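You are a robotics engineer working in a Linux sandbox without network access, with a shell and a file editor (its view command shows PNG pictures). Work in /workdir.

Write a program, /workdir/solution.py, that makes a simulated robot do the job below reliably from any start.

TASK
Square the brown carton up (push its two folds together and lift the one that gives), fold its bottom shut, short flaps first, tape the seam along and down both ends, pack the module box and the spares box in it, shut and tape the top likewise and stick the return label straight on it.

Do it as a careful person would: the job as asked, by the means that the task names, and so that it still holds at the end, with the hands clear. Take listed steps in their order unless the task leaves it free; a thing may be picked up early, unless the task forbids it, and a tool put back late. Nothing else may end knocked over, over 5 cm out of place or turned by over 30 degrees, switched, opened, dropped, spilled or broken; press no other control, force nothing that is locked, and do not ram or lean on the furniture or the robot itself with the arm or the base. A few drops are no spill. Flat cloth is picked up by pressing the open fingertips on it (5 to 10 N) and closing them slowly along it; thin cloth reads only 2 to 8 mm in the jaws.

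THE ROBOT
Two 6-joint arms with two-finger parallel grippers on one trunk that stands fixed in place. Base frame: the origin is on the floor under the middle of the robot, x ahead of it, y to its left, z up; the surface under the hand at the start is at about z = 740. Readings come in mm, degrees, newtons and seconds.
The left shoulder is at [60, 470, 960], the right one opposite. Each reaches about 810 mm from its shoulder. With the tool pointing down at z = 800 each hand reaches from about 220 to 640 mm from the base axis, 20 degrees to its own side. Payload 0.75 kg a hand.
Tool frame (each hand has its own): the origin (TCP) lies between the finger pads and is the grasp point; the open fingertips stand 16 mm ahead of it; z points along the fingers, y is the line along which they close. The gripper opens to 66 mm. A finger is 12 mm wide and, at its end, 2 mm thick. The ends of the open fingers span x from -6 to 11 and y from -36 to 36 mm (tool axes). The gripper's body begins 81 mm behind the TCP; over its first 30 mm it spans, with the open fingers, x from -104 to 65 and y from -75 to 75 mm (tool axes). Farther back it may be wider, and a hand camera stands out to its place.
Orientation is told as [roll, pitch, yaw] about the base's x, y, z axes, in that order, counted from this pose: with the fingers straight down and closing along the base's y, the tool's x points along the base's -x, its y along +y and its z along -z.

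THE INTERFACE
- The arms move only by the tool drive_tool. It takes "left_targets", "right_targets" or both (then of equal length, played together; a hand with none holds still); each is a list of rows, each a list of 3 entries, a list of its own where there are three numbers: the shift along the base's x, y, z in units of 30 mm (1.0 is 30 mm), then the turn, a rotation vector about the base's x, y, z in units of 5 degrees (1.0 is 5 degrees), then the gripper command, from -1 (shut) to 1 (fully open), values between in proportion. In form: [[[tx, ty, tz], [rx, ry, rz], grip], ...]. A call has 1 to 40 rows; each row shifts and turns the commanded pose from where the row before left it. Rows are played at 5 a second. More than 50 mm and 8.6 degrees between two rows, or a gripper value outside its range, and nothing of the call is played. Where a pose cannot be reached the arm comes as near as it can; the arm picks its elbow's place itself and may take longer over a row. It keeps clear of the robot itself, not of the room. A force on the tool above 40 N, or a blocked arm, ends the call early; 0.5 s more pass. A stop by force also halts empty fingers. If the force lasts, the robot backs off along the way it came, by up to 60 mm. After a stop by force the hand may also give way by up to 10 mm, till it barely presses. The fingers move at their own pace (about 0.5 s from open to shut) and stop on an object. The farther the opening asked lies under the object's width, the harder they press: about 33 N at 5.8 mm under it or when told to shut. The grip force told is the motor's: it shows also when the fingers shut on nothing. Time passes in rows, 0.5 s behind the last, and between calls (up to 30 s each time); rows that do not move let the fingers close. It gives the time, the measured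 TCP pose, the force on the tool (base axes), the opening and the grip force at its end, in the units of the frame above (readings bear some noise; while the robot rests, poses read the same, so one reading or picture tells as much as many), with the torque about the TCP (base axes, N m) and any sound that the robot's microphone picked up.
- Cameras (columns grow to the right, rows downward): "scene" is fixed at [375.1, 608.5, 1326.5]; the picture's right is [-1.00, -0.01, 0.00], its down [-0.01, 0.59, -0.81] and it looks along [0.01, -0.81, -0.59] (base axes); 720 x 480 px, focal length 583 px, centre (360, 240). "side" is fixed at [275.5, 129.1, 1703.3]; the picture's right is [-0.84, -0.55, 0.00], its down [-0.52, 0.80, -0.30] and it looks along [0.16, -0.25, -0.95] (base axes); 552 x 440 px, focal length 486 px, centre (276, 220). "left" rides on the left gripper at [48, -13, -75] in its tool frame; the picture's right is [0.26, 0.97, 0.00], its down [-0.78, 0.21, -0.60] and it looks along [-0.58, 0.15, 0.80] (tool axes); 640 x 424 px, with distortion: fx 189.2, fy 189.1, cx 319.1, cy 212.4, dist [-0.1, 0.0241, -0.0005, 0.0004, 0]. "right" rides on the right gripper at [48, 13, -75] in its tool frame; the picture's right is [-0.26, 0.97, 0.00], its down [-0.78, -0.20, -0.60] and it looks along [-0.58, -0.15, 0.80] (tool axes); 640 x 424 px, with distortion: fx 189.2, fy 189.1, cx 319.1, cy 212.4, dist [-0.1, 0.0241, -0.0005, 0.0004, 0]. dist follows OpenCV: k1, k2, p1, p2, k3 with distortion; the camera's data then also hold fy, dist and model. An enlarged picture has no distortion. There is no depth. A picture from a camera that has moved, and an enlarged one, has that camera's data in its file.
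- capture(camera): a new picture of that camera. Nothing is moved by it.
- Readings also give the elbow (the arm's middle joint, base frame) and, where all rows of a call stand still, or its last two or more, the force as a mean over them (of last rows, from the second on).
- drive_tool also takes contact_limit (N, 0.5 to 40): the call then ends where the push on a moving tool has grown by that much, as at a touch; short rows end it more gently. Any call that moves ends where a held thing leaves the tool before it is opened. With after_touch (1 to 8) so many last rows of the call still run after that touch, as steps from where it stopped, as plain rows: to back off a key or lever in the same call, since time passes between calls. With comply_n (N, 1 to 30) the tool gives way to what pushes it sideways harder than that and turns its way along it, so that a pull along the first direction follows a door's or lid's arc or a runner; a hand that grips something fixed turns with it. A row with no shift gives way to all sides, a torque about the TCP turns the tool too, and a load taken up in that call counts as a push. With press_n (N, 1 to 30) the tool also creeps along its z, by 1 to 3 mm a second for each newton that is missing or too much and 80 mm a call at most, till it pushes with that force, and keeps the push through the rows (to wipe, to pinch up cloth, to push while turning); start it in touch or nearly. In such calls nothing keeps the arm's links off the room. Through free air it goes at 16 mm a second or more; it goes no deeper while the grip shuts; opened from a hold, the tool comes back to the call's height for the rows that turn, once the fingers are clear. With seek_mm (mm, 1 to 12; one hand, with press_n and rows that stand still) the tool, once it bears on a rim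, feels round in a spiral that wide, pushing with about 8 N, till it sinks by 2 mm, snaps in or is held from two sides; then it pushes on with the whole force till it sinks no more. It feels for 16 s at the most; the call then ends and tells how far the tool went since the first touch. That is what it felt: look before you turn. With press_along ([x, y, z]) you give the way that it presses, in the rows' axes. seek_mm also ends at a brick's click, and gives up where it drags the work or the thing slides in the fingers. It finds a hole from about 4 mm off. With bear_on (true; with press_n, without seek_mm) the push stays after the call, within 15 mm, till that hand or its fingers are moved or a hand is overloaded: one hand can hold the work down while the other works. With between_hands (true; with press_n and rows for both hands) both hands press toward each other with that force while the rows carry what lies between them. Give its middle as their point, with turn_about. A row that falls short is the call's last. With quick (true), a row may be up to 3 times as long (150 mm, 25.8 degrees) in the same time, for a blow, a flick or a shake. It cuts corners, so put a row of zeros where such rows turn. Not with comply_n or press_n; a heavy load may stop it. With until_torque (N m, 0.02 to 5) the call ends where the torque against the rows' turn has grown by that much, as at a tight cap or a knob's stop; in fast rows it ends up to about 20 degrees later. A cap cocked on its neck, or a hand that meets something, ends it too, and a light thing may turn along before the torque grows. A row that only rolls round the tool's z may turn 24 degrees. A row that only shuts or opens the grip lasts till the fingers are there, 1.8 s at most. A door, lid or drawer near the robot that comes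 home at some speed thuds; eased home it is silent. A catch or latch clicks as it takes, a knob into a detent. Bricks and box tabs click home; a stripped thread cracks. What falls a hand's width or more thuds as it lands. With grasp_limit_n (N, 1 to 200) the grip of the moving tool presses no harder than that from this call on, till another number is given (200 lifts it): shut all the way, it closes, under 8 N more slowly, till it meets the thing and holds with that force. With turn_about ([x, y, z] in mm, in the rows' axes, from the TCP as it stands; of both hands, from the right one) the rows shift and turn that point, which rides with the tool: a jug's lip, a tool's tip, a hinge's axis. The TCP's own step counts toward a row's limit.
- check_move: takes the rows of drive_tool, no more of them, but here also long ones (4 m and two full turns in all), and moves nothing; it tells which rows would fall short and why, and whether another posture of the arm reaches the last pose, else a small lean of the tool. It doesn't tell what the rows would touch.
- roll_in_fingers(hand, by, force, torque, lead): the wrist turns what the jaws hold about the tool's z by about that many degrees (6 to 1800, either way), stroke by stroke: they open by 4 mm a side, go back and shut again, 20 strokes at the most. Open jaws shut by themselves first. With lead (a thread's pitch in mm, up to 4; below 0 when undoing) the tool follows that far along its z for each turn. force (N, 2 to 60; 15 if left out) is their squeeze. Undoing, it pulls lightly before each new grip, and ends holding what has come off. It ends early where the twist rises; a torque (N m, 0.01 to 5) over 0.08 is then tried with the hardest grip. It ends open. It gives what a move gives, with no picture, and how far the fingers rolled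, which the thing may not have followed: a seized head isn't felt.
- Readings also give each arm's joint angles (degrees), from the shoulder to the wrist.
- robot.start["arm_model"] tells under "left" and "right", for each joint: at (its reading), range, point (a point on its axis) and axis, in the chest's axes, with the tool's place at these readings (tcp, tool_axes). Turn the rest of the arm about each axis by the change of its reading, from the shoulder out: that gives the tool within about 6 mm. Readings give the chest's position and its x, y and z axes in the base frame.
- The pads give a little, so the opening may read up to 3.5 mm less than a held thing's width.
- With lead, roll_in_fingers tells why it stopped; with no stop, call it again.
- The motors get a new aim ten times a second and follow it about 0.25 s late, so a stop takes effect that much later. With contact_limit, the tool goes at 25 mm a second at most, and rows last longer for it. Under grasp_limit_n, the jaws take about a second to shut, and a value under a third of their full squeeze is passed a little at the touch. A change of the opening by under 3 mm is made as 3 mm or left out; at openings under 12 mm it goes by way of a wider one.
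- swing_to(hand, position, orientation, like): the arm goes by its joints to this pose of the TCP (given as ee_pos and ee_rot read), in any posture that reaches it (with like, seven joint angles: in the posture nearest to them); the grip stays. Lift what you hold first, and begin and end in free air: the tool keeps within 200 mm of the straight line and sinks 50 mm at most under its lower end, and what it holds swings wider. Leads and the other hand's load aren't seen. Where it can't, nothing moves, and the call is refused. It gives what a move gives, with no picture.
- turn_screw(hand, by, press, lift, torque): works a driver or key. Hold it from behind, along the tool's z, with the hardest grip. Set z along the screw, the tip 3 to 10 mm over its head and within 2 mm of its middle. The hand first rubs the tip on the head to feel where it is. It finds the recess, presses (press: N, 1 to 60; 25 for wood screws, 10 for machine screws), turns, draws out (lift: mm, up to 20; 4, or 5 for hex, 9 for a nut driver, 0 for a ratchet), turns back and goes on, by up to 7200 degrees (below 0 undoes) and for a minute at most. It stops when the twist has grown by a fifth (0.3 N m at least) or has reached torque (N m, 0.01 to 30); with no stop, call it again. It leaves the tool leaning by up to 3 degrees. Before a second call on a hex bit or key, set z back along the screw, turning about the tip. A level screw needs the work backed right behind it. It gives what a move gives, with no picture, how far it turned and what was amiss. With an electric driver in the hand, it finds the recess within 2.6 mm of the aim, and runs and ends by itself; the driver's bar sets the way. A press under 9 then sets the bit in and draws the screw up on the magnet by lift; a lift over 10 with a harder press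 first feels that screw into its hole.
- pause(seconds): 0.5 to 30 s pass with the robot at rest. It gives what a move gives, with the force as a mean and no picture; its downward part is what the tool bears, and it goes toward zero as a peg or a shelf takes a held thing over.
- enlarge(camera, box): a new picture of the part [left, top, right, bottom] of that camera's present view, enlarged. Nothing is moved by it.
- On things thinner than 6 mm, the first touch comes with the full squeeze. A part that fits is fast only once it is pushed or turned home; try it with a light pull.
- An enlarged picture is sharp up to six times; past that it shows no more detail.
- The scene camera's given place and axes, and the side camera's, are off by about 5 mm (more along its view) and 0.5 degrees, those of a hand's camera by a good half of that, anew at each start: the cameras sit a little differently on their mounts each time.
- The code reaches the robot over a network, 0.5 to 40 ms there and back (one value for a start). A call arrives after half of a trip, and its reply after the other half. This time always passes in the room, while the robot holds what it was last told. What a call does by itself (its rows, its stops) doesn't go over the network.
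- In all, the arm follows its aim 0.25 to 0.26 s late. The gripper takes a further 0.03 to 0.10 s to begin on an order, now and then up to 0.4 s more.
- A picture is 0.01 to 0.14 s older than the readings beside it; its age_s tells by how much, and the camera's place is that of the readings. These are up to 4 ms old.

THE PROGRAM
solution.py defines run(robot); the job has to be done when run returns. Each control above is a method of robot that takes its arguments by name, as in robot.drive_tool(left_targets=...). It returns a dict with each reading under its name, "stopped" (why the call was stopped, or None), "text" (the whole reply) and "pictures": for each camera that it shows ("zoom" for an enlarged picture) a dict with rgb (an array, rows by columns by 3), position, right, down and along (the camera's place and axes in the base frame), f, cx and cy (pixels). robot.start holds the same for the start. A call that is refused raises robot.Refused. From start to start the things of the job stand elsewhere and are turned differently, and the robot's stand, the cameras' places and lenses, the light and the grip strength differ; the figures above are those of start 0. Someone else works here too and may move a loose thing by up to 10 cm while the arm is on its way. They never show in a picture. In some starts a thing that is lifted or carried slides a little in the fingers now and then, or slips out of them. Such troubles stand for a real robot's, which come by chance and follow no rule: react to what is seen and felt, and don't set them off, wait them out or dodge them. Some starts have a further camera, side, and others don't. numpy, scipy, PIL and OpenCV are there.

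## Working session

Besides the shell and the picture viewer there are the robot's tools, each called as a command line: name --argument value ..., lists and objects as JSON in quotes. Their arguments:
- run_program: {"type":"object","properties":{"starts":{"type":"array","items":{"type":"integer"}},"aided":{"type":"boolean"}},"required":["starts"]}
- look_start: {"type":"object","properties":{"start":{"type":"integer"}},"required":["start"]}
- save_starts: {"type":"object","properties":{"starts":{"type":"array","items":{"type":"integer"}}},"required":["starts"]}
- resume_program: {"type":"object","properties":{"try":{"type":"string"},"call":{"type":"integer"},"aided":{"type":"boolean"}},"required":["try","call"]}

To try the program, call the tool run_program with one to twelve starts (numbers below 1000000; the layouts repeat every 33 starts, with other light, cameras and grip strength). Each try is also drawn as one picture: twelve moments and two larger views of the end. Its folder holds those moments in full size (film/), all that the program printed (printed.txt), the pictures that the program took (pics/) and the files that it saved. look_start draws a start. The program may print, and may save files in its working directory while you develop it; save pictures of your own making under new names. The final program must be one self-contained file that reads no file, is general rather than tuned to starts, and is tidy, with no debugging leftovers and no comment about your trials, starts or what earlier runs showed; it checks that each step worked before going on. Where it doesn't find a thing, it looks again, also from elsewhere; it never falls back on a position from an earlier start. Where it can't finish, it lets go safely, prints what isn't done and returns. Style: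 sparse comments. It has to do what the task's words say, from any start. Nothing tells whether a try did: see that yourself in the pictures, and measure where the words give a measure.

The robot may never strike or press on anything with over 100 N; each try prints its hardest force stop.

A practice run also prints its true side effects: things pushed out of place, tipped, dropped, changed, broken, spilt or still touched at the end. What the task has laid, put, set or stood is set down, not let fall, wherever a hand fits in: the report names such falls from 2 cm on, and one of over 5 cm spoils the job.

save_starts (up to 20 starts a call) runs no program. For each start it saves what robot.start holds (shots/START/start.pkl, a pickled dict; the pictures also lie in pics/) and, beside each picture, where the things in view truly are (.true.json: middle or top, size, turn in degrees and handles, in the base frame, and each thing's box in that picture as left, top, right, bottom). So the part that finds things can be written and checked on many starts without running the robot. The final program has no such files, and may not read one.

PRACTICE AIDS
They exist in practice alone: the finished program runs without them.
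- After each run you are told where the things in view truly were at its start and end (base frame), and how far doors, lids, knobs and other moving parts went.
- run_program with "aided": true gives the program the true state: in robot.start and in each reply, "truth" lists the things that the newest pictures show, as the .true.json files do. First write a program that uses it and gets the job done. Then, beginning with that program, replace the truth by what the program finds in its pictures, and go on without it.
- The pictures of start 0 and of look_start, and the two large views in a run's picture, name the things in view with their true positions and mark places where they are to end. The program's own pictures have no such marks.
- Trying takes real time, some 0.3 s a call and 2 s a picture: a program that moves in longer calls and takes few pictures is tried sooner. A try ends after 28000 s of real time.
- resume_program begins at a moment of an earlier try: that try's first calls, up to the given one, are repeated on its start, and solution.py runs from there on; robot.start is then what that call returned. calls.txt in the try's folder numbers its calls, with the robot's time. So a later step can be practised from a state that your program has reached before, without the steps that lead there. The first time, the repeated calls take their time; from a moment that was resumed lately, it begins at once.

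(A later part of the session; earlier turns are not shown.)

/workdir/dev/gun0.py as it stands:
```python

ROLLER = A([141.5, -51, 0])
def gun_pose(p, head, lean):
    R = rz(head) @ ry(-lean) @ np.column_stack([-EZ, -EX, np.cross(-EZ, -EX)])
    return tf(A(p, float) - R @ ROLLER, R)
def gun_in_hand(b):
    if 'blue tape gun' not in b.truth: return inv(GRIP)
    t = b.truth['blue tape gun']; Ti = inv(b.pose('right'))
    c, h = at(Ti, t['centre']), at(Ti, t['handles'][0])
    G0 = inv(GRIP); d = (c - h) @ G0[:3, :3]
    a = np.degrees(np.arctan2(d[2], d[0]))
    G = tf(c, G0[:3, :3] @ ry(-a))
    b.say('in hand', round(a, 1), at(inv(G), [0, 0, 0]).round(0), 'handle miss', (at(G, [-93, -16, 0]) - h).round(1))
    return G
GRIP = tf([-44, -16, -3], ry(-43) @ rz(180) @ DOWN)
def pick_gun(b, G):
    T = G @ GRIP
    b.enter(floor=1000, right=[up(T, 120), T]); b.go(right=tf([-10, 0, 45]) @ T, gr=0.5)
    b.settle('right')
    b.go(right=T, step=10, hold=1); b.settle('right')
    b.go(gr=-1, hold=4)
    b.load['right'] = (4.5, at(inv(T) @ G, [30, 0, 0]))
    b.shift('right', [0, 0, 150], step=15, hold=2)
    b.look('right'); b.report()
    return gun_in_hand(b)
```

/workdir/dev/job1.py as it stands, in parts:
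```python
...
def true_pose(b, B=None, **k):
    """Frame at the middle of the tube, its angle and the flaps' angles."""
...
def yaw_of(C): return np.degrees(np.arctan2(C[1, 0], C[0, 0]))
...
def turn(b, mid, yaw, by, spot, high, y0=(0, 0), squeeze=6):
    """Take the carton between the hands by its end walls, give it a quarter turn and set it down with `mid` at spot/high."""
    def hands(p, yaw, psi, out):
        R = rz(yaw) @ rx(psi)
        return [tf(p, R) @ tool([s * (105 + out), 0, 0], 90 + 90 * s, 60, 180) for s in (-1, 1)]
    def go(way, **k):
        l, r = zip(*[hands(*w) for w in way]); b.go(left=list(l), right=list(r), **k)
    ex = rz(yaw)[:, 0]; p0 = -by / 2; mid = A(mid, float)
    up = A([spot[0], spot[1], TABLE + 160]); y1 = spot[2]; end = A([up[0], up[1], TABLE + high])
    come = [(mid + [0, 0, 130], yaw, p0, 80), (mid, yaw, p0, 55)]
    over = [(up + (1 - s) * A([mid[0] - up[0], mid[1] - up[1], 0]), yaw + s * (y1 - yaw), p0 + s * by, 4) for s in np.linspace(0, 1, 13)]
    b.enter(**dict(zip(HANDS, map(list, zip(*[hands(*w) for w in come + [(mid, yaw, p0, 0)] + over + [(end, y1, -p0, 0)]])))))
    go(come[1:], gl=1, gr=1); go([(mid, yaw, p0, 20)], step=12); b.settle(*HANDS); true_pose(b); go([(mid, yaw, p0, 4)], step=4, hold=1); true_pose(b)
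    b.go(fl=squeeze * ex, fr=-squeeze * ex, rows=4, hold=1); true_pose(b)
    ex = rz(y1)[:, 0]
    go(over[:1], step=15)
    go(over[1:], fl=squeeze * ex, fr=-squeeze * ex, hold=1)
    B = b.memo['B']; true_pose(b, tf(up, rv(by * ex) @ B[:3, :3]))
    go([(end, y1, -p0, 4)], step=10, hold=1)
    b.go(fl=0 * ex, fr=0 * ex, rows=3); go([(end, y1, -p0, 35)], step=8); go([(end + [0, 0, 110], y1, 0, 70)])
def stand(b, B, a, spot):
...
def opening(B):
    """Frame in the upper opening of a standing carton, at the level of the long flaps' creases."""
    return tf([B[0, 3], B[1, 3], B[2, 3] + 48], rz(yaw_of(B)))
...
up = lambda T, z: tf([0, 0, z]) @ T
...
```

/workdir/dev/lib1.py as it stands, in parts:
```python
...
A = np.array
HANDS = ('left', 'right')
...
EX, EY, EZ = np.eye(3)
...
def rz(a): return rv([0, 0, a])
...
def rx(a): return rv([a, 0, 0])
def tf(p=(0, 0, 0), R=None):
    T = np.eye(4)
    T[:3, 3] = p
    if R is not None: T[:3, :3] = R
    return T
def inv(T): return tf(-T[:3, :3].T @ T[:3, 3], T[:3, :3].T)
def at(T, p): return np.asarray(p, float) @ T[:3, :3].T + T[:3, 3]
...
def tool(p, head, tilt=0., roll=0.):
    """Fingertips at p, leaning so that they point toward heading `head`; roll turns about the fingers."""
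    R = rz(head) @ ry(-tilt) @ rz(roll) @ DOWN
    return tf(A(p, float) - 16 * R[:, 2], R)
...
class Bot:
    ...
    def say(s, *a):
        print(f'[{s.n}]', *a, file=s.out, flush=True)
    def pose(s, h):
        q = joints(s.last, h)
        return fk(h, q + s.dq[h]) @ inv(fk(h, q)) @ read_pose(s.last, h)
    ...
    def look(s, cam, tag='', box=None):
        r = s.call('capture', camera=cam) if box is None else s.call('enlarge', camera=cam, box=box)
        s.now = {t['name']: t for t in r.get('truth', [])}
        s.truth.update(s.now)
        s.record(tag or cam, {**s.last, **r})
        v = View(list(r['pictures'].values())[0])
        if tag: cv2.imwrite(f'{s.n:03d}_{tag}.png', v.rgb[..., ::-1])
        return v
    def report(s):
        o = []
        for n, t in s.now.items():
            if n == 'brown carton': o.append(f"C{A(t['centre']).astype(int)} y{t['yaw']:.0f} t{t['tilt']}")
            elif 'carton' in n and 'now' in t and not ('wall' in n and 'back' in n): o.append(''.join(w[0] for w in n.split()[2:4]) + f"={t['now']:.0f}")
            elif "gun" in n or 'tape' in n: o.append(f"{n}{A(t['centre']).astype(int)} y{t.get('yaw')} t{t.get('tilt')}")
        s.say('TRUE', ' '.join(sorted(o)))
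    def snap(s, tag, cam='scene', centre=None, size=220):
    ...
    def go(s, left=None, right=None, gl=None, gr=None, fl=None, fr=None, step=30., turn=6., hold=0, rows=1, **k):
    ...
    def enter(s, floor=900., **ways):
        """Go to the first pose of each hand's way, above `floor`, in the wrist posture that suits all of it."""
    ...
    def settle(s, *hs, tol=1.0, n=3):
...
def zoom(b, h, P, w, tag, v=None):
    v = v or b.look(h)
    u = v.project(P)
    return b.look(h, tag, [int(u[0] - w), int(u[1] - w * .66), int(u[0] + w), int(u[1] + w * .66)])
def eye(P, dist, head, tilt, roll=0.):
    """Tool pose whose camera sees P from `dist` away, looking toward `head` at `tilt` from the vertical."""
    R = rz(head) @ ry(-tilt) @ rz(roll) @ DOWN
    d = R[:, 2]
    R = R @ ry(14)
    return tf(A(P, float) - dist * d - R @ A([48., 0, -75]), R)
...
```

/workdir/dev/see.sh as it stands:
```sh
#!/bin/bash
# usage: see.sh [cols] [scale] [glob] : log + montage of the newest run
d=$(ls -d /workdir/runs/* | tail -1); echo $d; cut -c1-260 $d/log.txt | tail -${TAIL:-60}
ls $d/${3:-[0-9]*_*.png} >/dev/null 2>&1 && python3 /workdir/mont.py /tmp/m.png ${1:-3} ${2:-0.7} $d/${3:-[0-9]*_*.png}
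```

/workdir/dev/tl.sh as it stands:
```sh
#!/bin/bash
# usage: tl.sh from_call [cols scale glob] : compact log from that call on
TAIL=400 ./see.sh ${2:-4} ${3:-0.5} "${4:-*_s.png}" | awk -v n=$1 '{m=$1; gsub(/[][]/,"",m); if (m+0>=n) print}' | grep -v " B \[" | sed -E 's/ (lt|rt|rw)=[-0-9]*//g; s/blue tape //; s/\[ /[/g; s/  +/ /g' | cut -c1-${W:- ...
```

View /tmp/m.png

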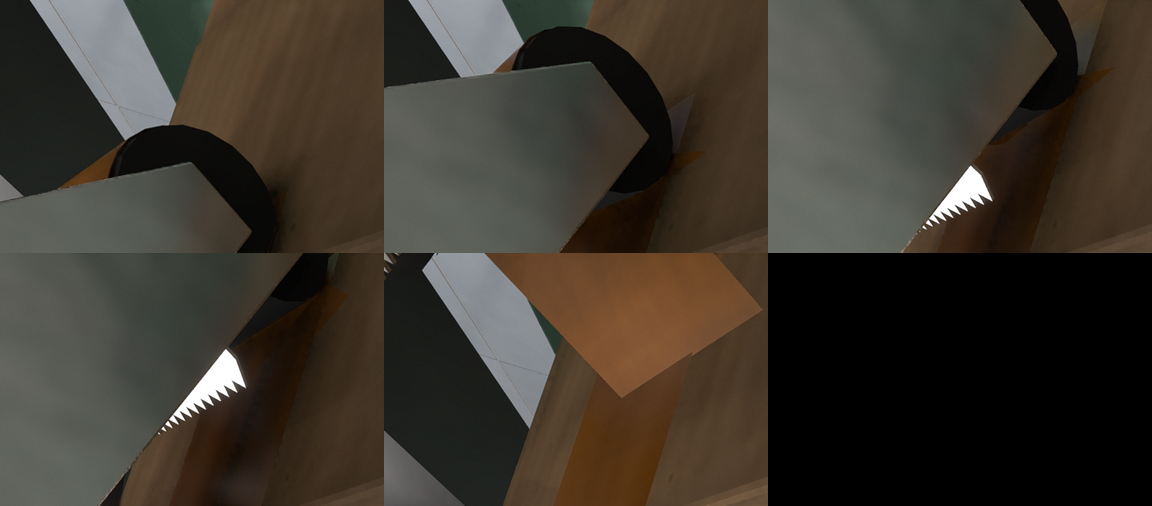

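```bash
cd /workdir/dev; python3 - <<'E'
s=open('job1.py').read()
s=s.replace("90 + 90 * s, 60, 180) for s in (-1, 1)]","90 + 90 * s, 48, 0) for s in (-1, 1)]").replace("come = [(mid + [0, 0, 130], yaw, p0, 80), (mid, yaw, p0, 55)]","come = [(mid + [0, 0, 90], yaw, p0, 35), (mid, yaw, p0, 30)]")
s=s.replace("go([(mid, yaw, p0, 20)], step=12); b.settle(*HANDS); true_pose(b); go([(mid, yaw, p0, 4)], step=4, hold=1); true_pose(b)","b.settle(*HANDS); go([(mid, yaw, p0, 3)], step=4, hold=1); true_pose(b)")
s=s.replace("go([(end, y1, -p0, 35)], step=8); go([(end + [0, 0, 110], y1, 0, 70)])","go([(end, y1, -p0, 30)], step=8); go([(end + [0, 0, 110], y1, 0, 50)])")
open('job1.py','w').write(s)
E
cat >> gun0.py <<'E'
def put_gun(b, G):
    T = G @ GRIP
    b.enter(floor=1000, right=[up(T, 150), T]); b.go(right=up(T, 35))
    b.load['right'] = (0, np.zeros(3)); b.point['right'] = A([0, 0, 16.])
    b.go(right=up(T, 1), step=5, hold=1); b.go(gr=0.5, rows=4); b.go(right=[tf([-10, 0, 45]) @ T, up(T, 150)], step=15)
E
cat > t_h.py <<'E'
def main(b):
    B, _, _ = true_pose(b); U = opening(B); ex = U[:3, 0]; H = b.memo['H']
    T = lambda X, z, lean: U @ gun_pose([X, 0, z], 180, lean) @ inv(H)
    def see(X=-110, z=-20):
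        b.say('roller', at(inv(U) @ b.pose('right') @ H, ROLLER).round(1), b.last['right_moment'])
    b.go(fl=-3 * ex - 16 * EZ, rows=2)
    b.go(right=T(-124, -20, -58), fr=0 * ex, step=5, rows=2, hold=1)
    b.go(right=T(-115.5, -20, -58), fr=6 * ex, rows=4, hold=1); see()
    b.go(right=T(-115.5, -40, -58), step=4, hold=1); see()
    b.go(right=T(-115.5, -60, -58), step=4, hold=1); see()
    b.go(right=T(-115.5, -60, -30), turn=3, hold=1); see()
    b.go(right=T(-140, -60, -35), fr=0 * ex, fl=-10 * EZ, step=8); zoom(b, 'left', at(U, [-108, 0, -30]), 70, 's')
    b.go(right=[T(-140, 50, -25), T(0, 70, 0)]); b.go(right=tf([0, -150, 0]) @ b.cmd['right'])
    put_gun(b, tf([513, -564, 769], rz(6))); b.look('right'); b.report()
    b.go(left=up(b.cmd['left'], 15), fl=0 * EZ, step=5); b.go(left=up(b.cmd['left'], 45), gl=1)
    b.enter(floor=930, left=[U @ eye([-103, 0, -20], 200, 0, 60)])
    v = b.look('left'); zoom(b, 'left', at(U, [-103, 0, -30]), 90, 's', v); b.look('scene', 's')
    B, _, _ = true_pose(b); U = opening(B)
    turn(b, at(U, [0, 0, -55]), yaw_of(U), -90, (390, -160, -85), 73.5); true_pose(b)
E
python3 resume.py 067_start28 128; ./build.sh lib1.py state.py geo.py job1.py gun0.py t_h.py; python3 dry.py 067_start28 128
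```

```text
[140] swing right 31 [-25.   3. 127.  63.  23.  95.]
[149] swing left 45 [ 80.  18.  96. -48.  38.  71.]
[154] swing left 12 [ 86.  40.  72. -66.  71.  51.]
[154] swing right 10 [   4.   36.   78. -121.  -89.    9.]
[156] hop right [-15.  14. 114.   3. -13.  67.] [-15.  13. 113.   2. -14.  66.] None
dry ok
```

resume_program --try "067_start28" --call 128 --aided true

```text
start 28: the program ran to its end; ended at 306 s after 46 calls; force stops 2, the hardest at 40 N; side effects: none; picture: runs/072_start28/film.png
truly, at the start (base frame, mm): brown carton middle [359.0, -160.0, 742.0], turned -90.0 degrees; module box middle [288.0, 29.0, 755.0], turned 1.0 degrees; brown carton inside top [317.0, -160.0, 813.0], turned -90.0 degrees; spares box middle [296.0, 159.0, 756.0], turned -97.0 degrees; return label middle [446.0, 105.0, 815.0], turned -68.0 degrees; label feeder middle [477.0, 117.0, 777.0], turned -68.0 degrees; brown carton back wall middle [358.0, -300.0, 751.0], turned to 178.0 degrees (shut 90.0, open 0.0); brown carton left wall middle [359.0, -130.0, 748.0], turned to 2.0 degrees (shut 90.0, open 0.0); brown carton back bottom flap middle [274.0, -300.0, 751.0], turned to 0.0 degrees (shut 90.0, open 0.0); brown carton back top flap middle [442.0, -301.0, 751.0], turned to 0.0 degrees (shut 90.0, open 0.0); brown carton right wall middle [358.0, -330.0, 744.0], turned to 2.0 degrees (shut 90.0, open 0.0); brown carton front bottom flap middle [275.0, -160.0, 742.0], turned to 0.0 degrees (shut 90.0, open 0.0); brown carton left bottom flap middle [279.0, -130.0, 748.0], turned to 0.0 degrees (shut 90.0, open 0.0); power socket middle [325.0, 310.0, 749.0], turned 3.0 degrees; guide pin middle [390.0, 310.0, 753.0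], turned -87.0 degrees; brown carton front top flap middle [443.0, -161.0, 742.0], turned to 0.0 degrees (shut 90.0, open 0.0)
truly, at the end (base frame, mm): brown carton middle [334.0, -189.0, 859.0], turned -75.0 degrees; module box middle [283.0, 40.0, 755.0], turned 1.0 degrees; brown carton inside top [403.0, -171.0, 901.0], turned -75.0 degrees; spares box middle [296.0, 159.0, 756.0], turned -97.0 degrees; return label middle [446.0, 105.0, 815.0], turned -68.0 degrees; brown carton right wall middle [429.0, -268.0, 859.0], turned to 90.9 degrees (shut 90.0, open 0.0); brown carton right bottom flap middle [419.0, -233.0, 903.0], turned to 90.0 degrees (shut 90.0, open 0.0); brown carton left wall middle [377.0, -71.0, 859.0], turned to 90.9 degrees (shut 90.0, open 0.0); brown carton left bottom flap middle [386.0, -105.0, 903.0], turned to 89.9 degrees (shut 90.0, open 0.0); brown carton front bottom flap middle [368.0, -180.0, 907.0], turned to 90.2 degrees (shut 90.0, open 0.0); brown carton right top flap middle [429.0, -268.0, 779.0], turned to -0.0 degrees (shut 90.0, open 0.0); brown carton back bottom flap middle [437.0, -159.0, 907.0], turned to 90.3 degrees (shut 90.0, open 0.0); brown carton left top flap middle [377.0, -71.0, 779.0], turned to 0.0 degrees (shut 90.0, open 0.0); brown carton back wall middle [472.0, -150.0, 859.0], turned to 89.1 degrees (shut 90.0, open 0.0); label feeder middle [477.0, 117.0, 777.0], turned -68.0 degrees; brown carton front top flap middle [333.0, -189.0, 775.0], turned to -1.2 degrees (shut 90.0, open 0.0)
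truly, parts that move: brown carton back wall turns from 90 (shut) to 0 (open) degrees: 178 at the start, 89 to 178 on the way, 89.1 at the end; brown carton left wall turns from 90 (shut) to 0 (open) degrees: 2 at the start, 2 to 91 on the way, 90.9 at the end; brown carton back bottom flap turns from 90 (shut) to 0 (open) degrees: 0 at the start, 0 to 90.3 on the way, 90.3 at the end; brown carton back top flap turns from 90 (shut) to 0 (open) degrees: 0 at the start, 0 to 6.2 on the way, 1.1 at the end; brown carton right wall turns from 90 (shut) to 0 (open) degrees: 2 at the start, 2 to 91 on the way, 90.9 at the end; brown carton front bottom flap turns from 90 (shut) to 0 (open) degrees: 0 at the start, 0 to 90.3 on the way, 90.2 at the end; brown carton left bottom flap turns from 90 (shut) to 0 (open) degrees: 0 at the start, 0 to 90 on the way, 89.9 at the end; brown carton front top flap turns from 90 (shut) to 0 (open) degrees: 0 at the start, -3.4 to 4.5 on the way, -1.2 at the end
```

```bash
cd /workdir/dev; ./tl.sh 130 3 0.6 '*_[sa].png'
```

```text
[130] l [375 -72 913] e[0 1 2] 1d F[7 -5 25] w33.0
[131] r [210 17 1012] e[2 1 3] 1d F[1 -13 -4] w21.8
[132] r [216 11 1010] e[1 1 1] 1d F[-5 18 -5] w22.0 heard: rip
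[132] roller [-113.1 2.2 -17.1] [0.47, 0.76, 0.1]
[133] r [215 9 996] e[1 -1 7] 1d F[-6 4 1] w22.0
[133] roller [-113.2 1.5 -32.3] [0.34, 0.61, -0.24]
[134] r [216 9 977] e[2 -0 8] 2d F[-6 5 3] w22.0 heard: rip
[134] roller [-113.4 2.1 -51.5] [0.32, 0.61, -0.2]
[135] r [268 -33 1021] e[-2 4 5] 2d F[-5 17 -0] w22.5 heard: snap
[135] roller [-115.8 5.1 -53.7] [0.39, 0.39, -0.15]
[136] r [241 -10 1011] e[1 2 0] 1d F[0 -12 -5] w22.5 | l [375 -72 913] e[1 1 3] 1d F[2 1 18] w32.8
[139] r [432 -170 1153] e[2 -0 1] 1d F[-8 -6 -12] w22.5
[140] r [434 -318 1151] e[5 2 -2] 1d F[10 3 1] w22.2
[140] swing right 31 [-25. 3. 127. 63. 23. 95.]
[141] r [508 -484 1034] e[1 2 1] 0d F[-0 0 -1] w22.0
[142] r [483 -583 907] e[1 0 2] 0d F[0 -0 -1] w22.0
[143] r [480 -582 790] e[-1 2 1] 0d F[1 0 0] w22.0
[144] r [479 -583 753] e[-2 1 -2] 1d F[-6 2 5] w22.0
[145] r [482 -583 755] e[-0 0 -1] 1d F[-3 1 5] w49.8
[146] r [481 -581 900] e[-1 3 -4] 1d F[0 1 -7] w49.8
[147] TRUE C[348 -216 859] y-40 t90 bb=90 gun[513 -563 769] y6.0 t0 bt=1 fb=90 ft=4 lb=90 lw=91 rb=90
[148] l [374 -73 919] e[-0 0 -6] 1d F[1 -1 -3] w32.5
[149] l [374 -73 960] e[0 0 -10] 1d F[2 -2 -6] w65.5
[149] swing left 45 [80. 18. 96. -48. 38. 71.]
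[150] l [256 -46 950] e[-1 1 -8] 1d F[2 -13 -2] w65.5
[154] TRUE C[346 -215 859] y-40 t90 bb=90 gun[513 -563 769] y6.0 t0 bt=1 fb=90 ft=2 lb=90 lw=91 rb=90
[154] swing left 12 [86. 39. 73. -67. 70. 51.]
[154] swing right 10 [ 4. 36. 79. -121. -89. 9.]
[155] r [506 -612 918] e[0 3 -2] 1d F[-9 3 2] w49.8
[156] hop right [-15. 13. 114. 3. -13. 67.] [-15. 13. 114. 2. -14. 66.] None
[157] l [285 -69 941] e[-0 -0 -1] 0d F[1 10 2] w65.5 | r [650 -350 1046] e[-0 -1 -1] 0d F[-10 1 1] w49.8
[158] l [285 -69 942] e[-0 -0 -0] 0d F[-1 8 1] w65.5 | r [498 -251 943] e[0 -0 1] 0d F[-13 -1 1] w49.8
[159] l [287 -71 851] e[-2 1 -1] 1d F[-1 12 4] w65.5 | r [495 -248 853] e[0 -1 1] 0d F[2 -0 4] w65.8
[160] l [288 -74 852] e[-0 -2 0] 1d F[-1 4 4] w65.5 | r [495 -247 852] e[0 -0 -0] 0d F[3 -1 4] w65.8
[161] l [289 -72 851] e[0 -0 -1] 0d F[-1 12 4] w65.5
[162] l [289 -72 849] e[0 1 -3] 0d F[1 -11 -4] w65.5
[163] l [310 -91 854] e[1 -1 2] 0d F[-2 13 3] w65.5 | r [472 -229 844] e[-2 0 -8] 1d F[13 1 -5] w65.8
[164] TRUE C[346 -215 859] y-40 t90 bb=90 bt=1 fb=90 ft=2 lb=90 lw=91 rb=90
[165] l [311 -92 853] e[1 -2 1] 1d F[-6 17 4] w65.5 | r [470 -228 847] e[-4 2 -5] 1d F[7 -3 -5] w65.8
[166] TRUE C[346 -214 859] y-42 t90 bb=90 bt=1 fb=90 ft=2 lb=90 lw=91 rb=90
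[167] l [312 -90 893] e[4 -1 -7] 1d F[-4 2 -5] w65.5 | r [469 -228 895] e[-6 2 -5] 1d F[4 -2 -6] w66.0
[168] l [381 -59 926] e[1 -8 26] 3d F[-12 16 15] w63.0 | r [403 -269 898] e[4 -0 -2] 1d F[3 -6 1] w66.0
[169] TRUE C[328 -191 859] y-73 t90 bb=90 bt=6 fb=90 ft=-0 lb=90 lw=91 rb=90
[170] l [392 -58 926] e[12 -7 112] 6d F[-0 1 0] w60.0 | r [411 -270 890] e[11 -1 76] 5d F[3 0 1] w66.0 stopped: stopped in row 6 (left hand): the force on the tool passed
[171] l [393 -58 927] e[0 -0 1] 1d F[-6 5 3] w65.2 | r [411 -270 889] e[0 -1 -0] 0d F[-8 -0 2] w66.0
[172] l [383 -41 866] e[4 -16 52] 3d F[-3 3 -2] w66.0 | r [412 -275 885] e[10 20 71] 5d F[1 0 1] w66.0 stopped: stopped in row 10 (right hand): the force on the tool pass
[173] l [376 -6 924] e[-1 -1 0] 1d F[10 -8 -3] w66.0 | r [402 -314 921] e[-2 0 -2] 1d F[11 -1 -2] w65.8
[174] TRUE C[334 -189 859] y-75 t90 bb=90 fb=90 ft=-1 lb=90 lw=91 rb=90
```

View /tmp/m.png

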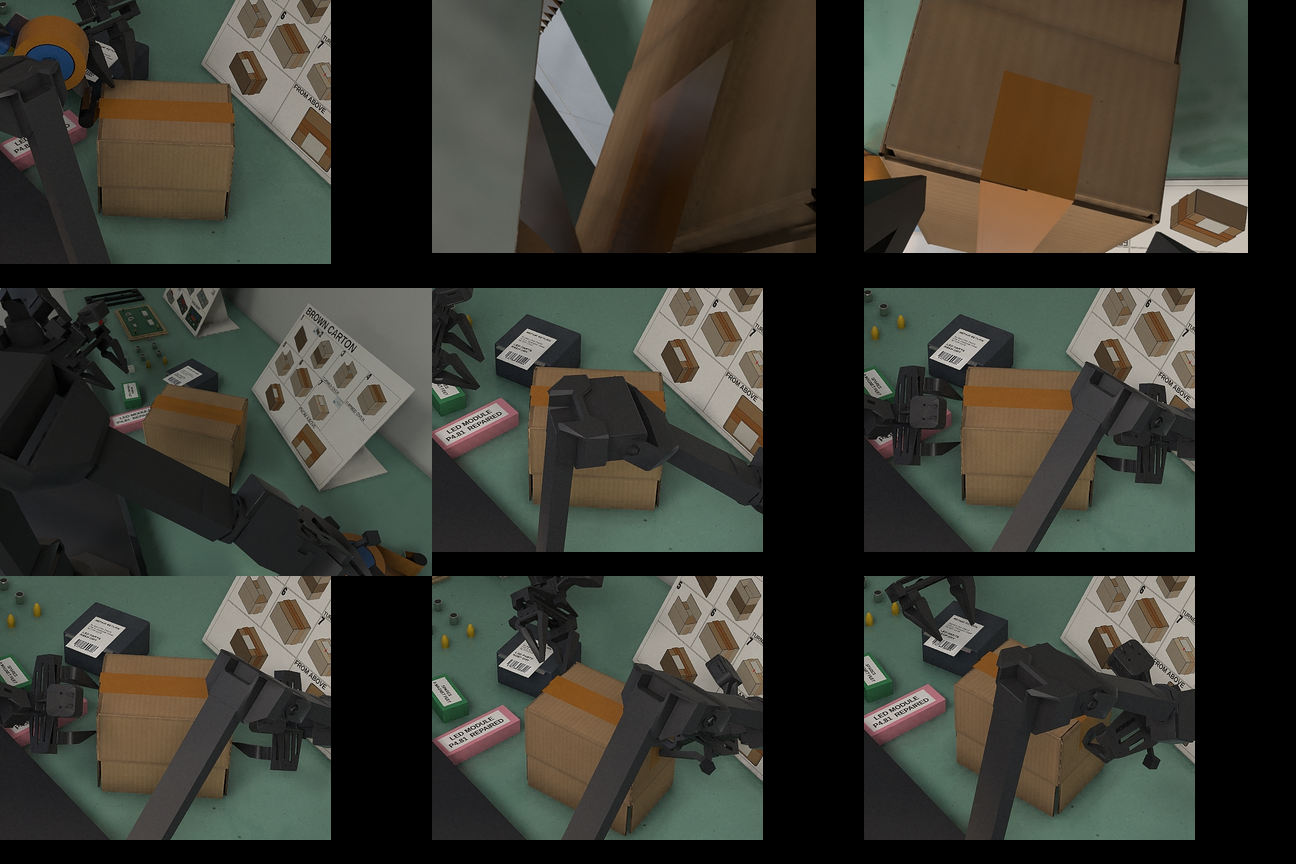

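```bash
cd /workdir/dev; cat > t_b.py <<'E'
def main(b):
    B, _, _ = true_pose(b); U = opening(B); ex = U[:3, 0]
    def lift(z, f):
        L, R = b.cmd['left'], b.cmd['right']
        b.go(fl=f * ex, fr=-f * ex, rows=4, hold=1)
        b.go(left=up(L, z), right=up(R, z), step=5, hold=2); b.snap('s', 'side', centre=at(U, [0, 0, -50]), size=190)
        b.go(left=L, right=R, step=5, hold=1); b.go(fl=0 * ex, fr=0 * ex, rows=3)
    lift(20, 6); lift(20, 12)
    def hands(tilt, p0, out): return dict(zip(HANDS, [U @ tf([0, 0, -55], rx(p0)) @ tool([s * (105 + out), 0, 0], 90 + 90 * s, tilt, 0) for s in (-1, 1)]))
    b.go(**hands(48, 45, 20)); b.go(**hands(66, 60, 20)); b.go(**hands(66, 60, 3), step=4, hold=1)
    lift(20, 6)
E
python3 resume.py 072_start28 163; ./build.sh lib1.py state.py geo.py job1.py gun0.py t_b.py; python3 dry.py 072_start28 163
```

```text
dry ok
```

resume_program --try "072_start28" --call 163 --aided true

```text
start 28: the program ran to its end; ended at 310 s after 19 calls; force stops 0; side effects: none; picture: runs/073_start28/film.png
truly, at the start (base frame, mm): brown carton middle [359.0, -160.0, 742.0], turned -90.0 degrees; module box middle [288.0, 29.0, 755.0], turned 1.0 degrees; brown carton inside top [317.0, -160.0, 813.0], turned -90.0 degrees; spares box middle [296.0, 159.0, 756.0], turned -97.0 degrees; return label middle [446.0, 105.0, 815.0], turned -68.0 degrees; label feeder middle [477.0, 117.0, 777.0], turned -68.0 degrees; brown carton back wall middle [358.0, -300.0, 751.0], turned to 178.0 degrees (shut 90.0, open 0.0); brown carton left wall middle [359.0, -130.0, 748.0], turned to 2.0 degrees (shut 90.0, open 0.0); brown carton back bottom flap middle [274.0, -300.0, 751.0], turned to 0.0 degrees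 (shut 90.0, open 0.0); brown carton back top flap middle [442.0, -301.0, 751.0], turned to 0.0 degrees (shut 90.0, open 0.0); brown carton right wall middle [358.0, -330.0, 744.0], turned to 2.0 degrees (shut 90.0, open 0.0); brown carton front bottom flap middle [275.0, -160.0, 742.0], turned to 0.0 degrees (shut 90.0, open 0.0); brown carton left bottom flap middle [279.0, -130.0, 748.0], turned to 0.0 degrees (shut 90.0, open 0.0); power socket middle [325.0, 310.0, 749.0], turned 3.0 degrees; guide pin middle [390.0, 310.0, 753.0], turned -87.0 degrees; brown carton front top flap middle [443.0, -161.0, 742.0], turned to 0.0 degrees (shut 90.0, open 0.0)
truly, at the end (base frame, mm): brown carton middle [350.0, -211.0, 859.0], turned -41.0 degrees; module box middle [283.0, 40.0, 755.0], turned 1.0 degrees; brown carton inside top [398.0, -157.0, 901.0], turned -41.0 degrees; spares box middle [296.0, 159.0, 756.0], turned -97.0 degrees; return label middle [446.0, 105.0, 815.0], turned -68.0 degrees; brown carton right wall middle [474.0, -224.0, 859.0], turned to 91.0 degrees (shut 90.0, open 0.0); brown carton left wall middle [321.0, -89.0, 859.0], turned to 91.0 degrees (shut 90.0, open 0.0); brown carton right top flap middle [473.0, -224.0, 779.0], turned to -0.0 degrees (shut 90.0, open 0.0); brown carton left bottom flap middle [348.0, -112.0, 903.0], turned to 90.0 degrees (shut 90.0, open 0.0); brown carton right bottom flap middle [446.0, -201.0, 903.0], turned to 90.0 degrees (shut 90.0, open 0.0); brown carton left top flap middle [321.0, -89.0, 779.0], turned to 0.0 degrees (shut 90.0, open 0.0); brown carton front bottom flap middle [374.0, -184.0, 907.0], turned to 90.2 degrees (shut 90.0, open 0.0); brown carton back bottom flap middle [420.0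, -128.0, 907.0], turned to 90.3 degrees (shut 90.0, open 0.0); brown carton back wall middle [444.0, -102.0, 859.0], turned to 89.0 degrees (shut 90.0, open 0.0); brown carton front top flap middle [351.0, -210.0, 775.0], turned to 1.3 degrees (shut 90.0, open 0.0); brown carton back top flap middle [443.0, -102.0, 775.0], turned to 1.3 degrees (shut 90.0, open 0.0)
truly, parts that move: brown carton back wall turns from 90 (shut) to 0 (open) degrees: 178 at the start, 89 to 178 on the way, 89 at the end; brown carton left wall turns from 90 (shut) to 0 (open) degrees: 2 at the start, 2 to 91 on the way, 91 at the end; brown carton back bottom flap turns from 90 (shut) to 0 (open) degrees: 0 at the start, 0 to 90.3 on the way, 90.3 at the end; brown carton back top flap turns from 90 (shut) to 0 (open) degrees: 0 at the start, 0 to 1.9 on the way, 1.3 at the end; brown carton right wall turns from 90 (shut) to 0 (open) degrees: 2 at the start, 2 to 91 on the way, 91 at the end; brown carton front bottom flap turns from 90 (shut) to 0 (open) degrees: 0 at the start, 0 to 90.3 on the way, 90.2 at the end; brown carton left bottom flap turns from 90 (shut) to 0 (open) degrees: 0 at the start, 0 to 90 on the way, 90 at the end; brown carton front top flap turns from 90 (shut) to 0 (open) degrees: 0 at the start, 0 to 4.5 on the way, 1.3 at the end
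```

```bash
cd /workdir/dev; ./tl.sh 130 3 0.8 '*_s.png'
```

```text
[164] TRUE C[346 -215 859] y-40 t90 bb=90 bt=1 fb=90 ft=2 lb=90 lw=91 rb=90
[165] l [311 -92 853] e[2 -2 1] 1d F[-8 19 3] w65.5 | r [470 -229 846] e[-4 1 -6] 1d F[7 -4 -4] w65.8
[166] l [311 -93 865] e[1 -3 -7] 1d F[-3 -6 -8] w65.5 | r [469 -230 865] e[-5 -0 -7] 2d F[8 -2 -6] w65.8
[167] TRUE C[346 -212 859] y-42 t90 bb=90 bt=1 fb=90 ft=1 lb=90 lw=91 rb=90
[168] l [311 -93 858] e[2 -4 6] 1d F[-5 3 4] w65.5 | r [470 -230 852] e[-4 -1 -0] 1d F[3 -4 3] w65.8
[169] l [311 -92 854] e[2 -2 2] 1d F[-1 10 4] w65.5 | r [472 -229 849] e[-2 1 -3] 0d F[-4 -1 4] w65.8
[170] l [311 -93 853] e[2 -3 1] 1d F[-10 12 2] w65.5 | r [470 -230 850] e[-4 -0 -2] 1d F[6 -8 2] w65.8
[171] l [311 -92 862] e[1 -3 -10] 1d F[-8 6 -7] w65.5 | r [468 -231 866] e[-6 -1 -6] 2d F[10 -7 -6] w65.8
[172] TRUE C[348 -210 859] y-43 t90 bb=90 bt=1 fb=90 ft=1 lb=90 lw=91 rb=90
[173] l [310 -95 856] e[1 -5 4] 1d F[-10 17 4] w65.5 | r [470 -231 852] e[-4 -1 -0] 1d F[8 -8 2] w65.8
[174] l [311 -93 855] e[2 -3 3] 1d F[0 -3 2] w65.5 | r [472 -229 849] e[-2 0 -3] 0d F[-4 -0 4] w65.8
[175] l [298 -79 844] e[1 -0 -8] 1d F[1 -15 -6] w65.5 | r [487 -242 849] e[0 -1 -3] 0d F[-11 -0 4] w65.8
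[176] l [299 -81 855] e[3 -2 3] 17d F[1 -15 -0] w65.5 | r [488 -240 850] e[1 0 -2] 12d F[-13 -1 4] w65.8 left hand out of reach, approached as far as the arm can: row 2 (
[177] l [300 -81 855] e[-10 9 3] 17d F[1 -12 -1] w65.5 | r [486 -240 849] e[12 -10 -3] 9d F[-12 -0 4] w65.8 left hand out of reach, approached as far as the arm can: row 
[178] l [300 -80 855] e[0 0 -0] 0d F[1 -12 -1] w65.5 | r [484 -235 849] e[-3 5 -0] 1d F[-12 0 4] w65.8 left hand out of reach, approached as far as the arm can: row 1 (ro
[179] l [299 -76 866] e[-1 5 -9] 3d F[2 -10 -7] w65.5 | r [483 -238 863] e[-3 1 -6] 1d F[14 2 -7] w65.8
[180] TRUE C[350 -211 859] y-41 t90 bb=90 bt=1 fb=90 ft=1 lb=90 lw=91 rb=90
[181] l [298 -76 857] e[-1 4 2] 2d F[-0 12 4] w65.5 | r [486 -238 849] e[0 1 0] 1d F[-6 1 3] w65.8 left hand out of reach, approached as far as the arm can: row 4 (row 4:
[182] l [298 -76 857] e[0 -0 0] 0d F[-1 8 4] w65.5 | r [487 -239 848] e[0 -0 -2] 0d F[-12 -1 5] w65.8 left hand out of reach, approached as far as the arm can: row 1 (row
```

View /tmp/m.png

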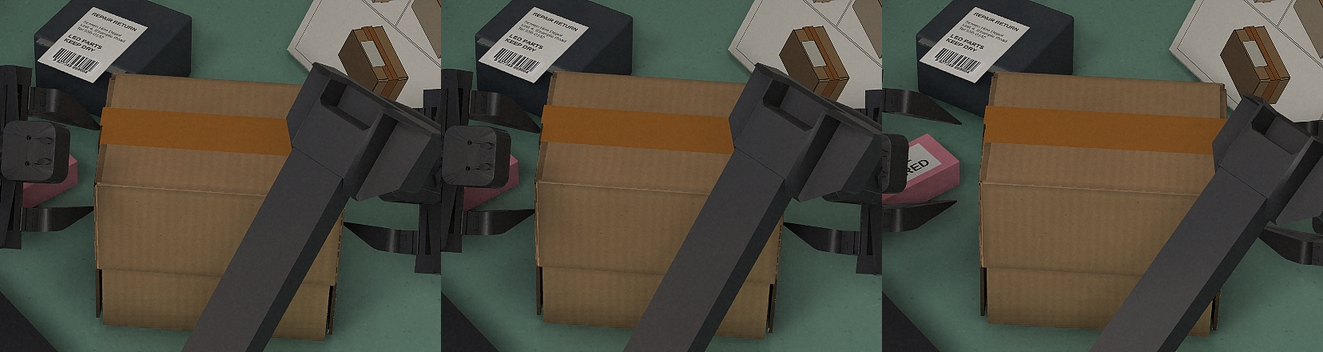

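```bash
cd /workdir; ls; ls dev; wc -l dev/*.py; ls runs | tail -5
```

```text
__pycache__
dev
mont.py
pics
runs
shots
solution.py
start0
an.py
an_cal.py
an_cal2.py
an_cal3.py
an_col.py
an_gun.py
an_id.py
an_id2.py
an_id3.py
an_k.py
an_st.py
an_st2.py
build.sh
dbg.py
dry.py
geo.py
gun0.py
job0.py
job1.py
lay.py
lib0.py
lib1.py
rect.py
resume.py
see.sh
state.py
t_a.py
t_b.py
t_c.py
t_cal.py
t_f.py
t_g.py
t_g2.py
t_h.py
t_id.py
t_k.py
t_sq.py
t_sq2.py
t_sq3.py
t_sq4.py
t_sq5.py
t_sq6.py
tl.sh
vis0.py
     7 dev/an.py
    36 dev/an_cal.py
    32 dev/an_cal2.py
    21 dev/an_cal3.py
    36 dev/an_col.py
    20 dev/an_gun.py
    24 dev/an_id.py
    20 dev/an_id2.py
    27 dev/an_id3.py
     9 dev/an_k.py
    35 dev/an_st.py
    21 dev/an_st2.py
    13 dev/dbg.py
    30 dev/dry.py
    27 dev/geo.py
    30 dev/gun0.py
    73 dev/job0.py
   142 dev/job1.py
    23 dev/lay.py
   214 dev/lib0.py
   325 dev/lib1.py
    16 dev/rect.py
     9 dev/resume.py
     4 dev/state.py
     6 dev/t_a.py
    11 dev/t_b.py
    11 dev/t_c.py
    23 dev/t_cal.py
    12 dev/t_f.py
    25 dev/t_g.py
    16 dev/t_g2.py
    19 dev/t_h.py
    18 dev/t_id.py
    12 dev/t_k.py
    25 dev/t_sq.py
    31 dev/t_sq2.py
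    27 dev/t_sq3.py
    29 dev/t_sq4.py
    26 dev/t_sq5.py
    38 dev/t_sq6.py
   132 dev/vis0.py
  1655 total
069_start28
070_start28
071_start28
072_start28
073_start28
```

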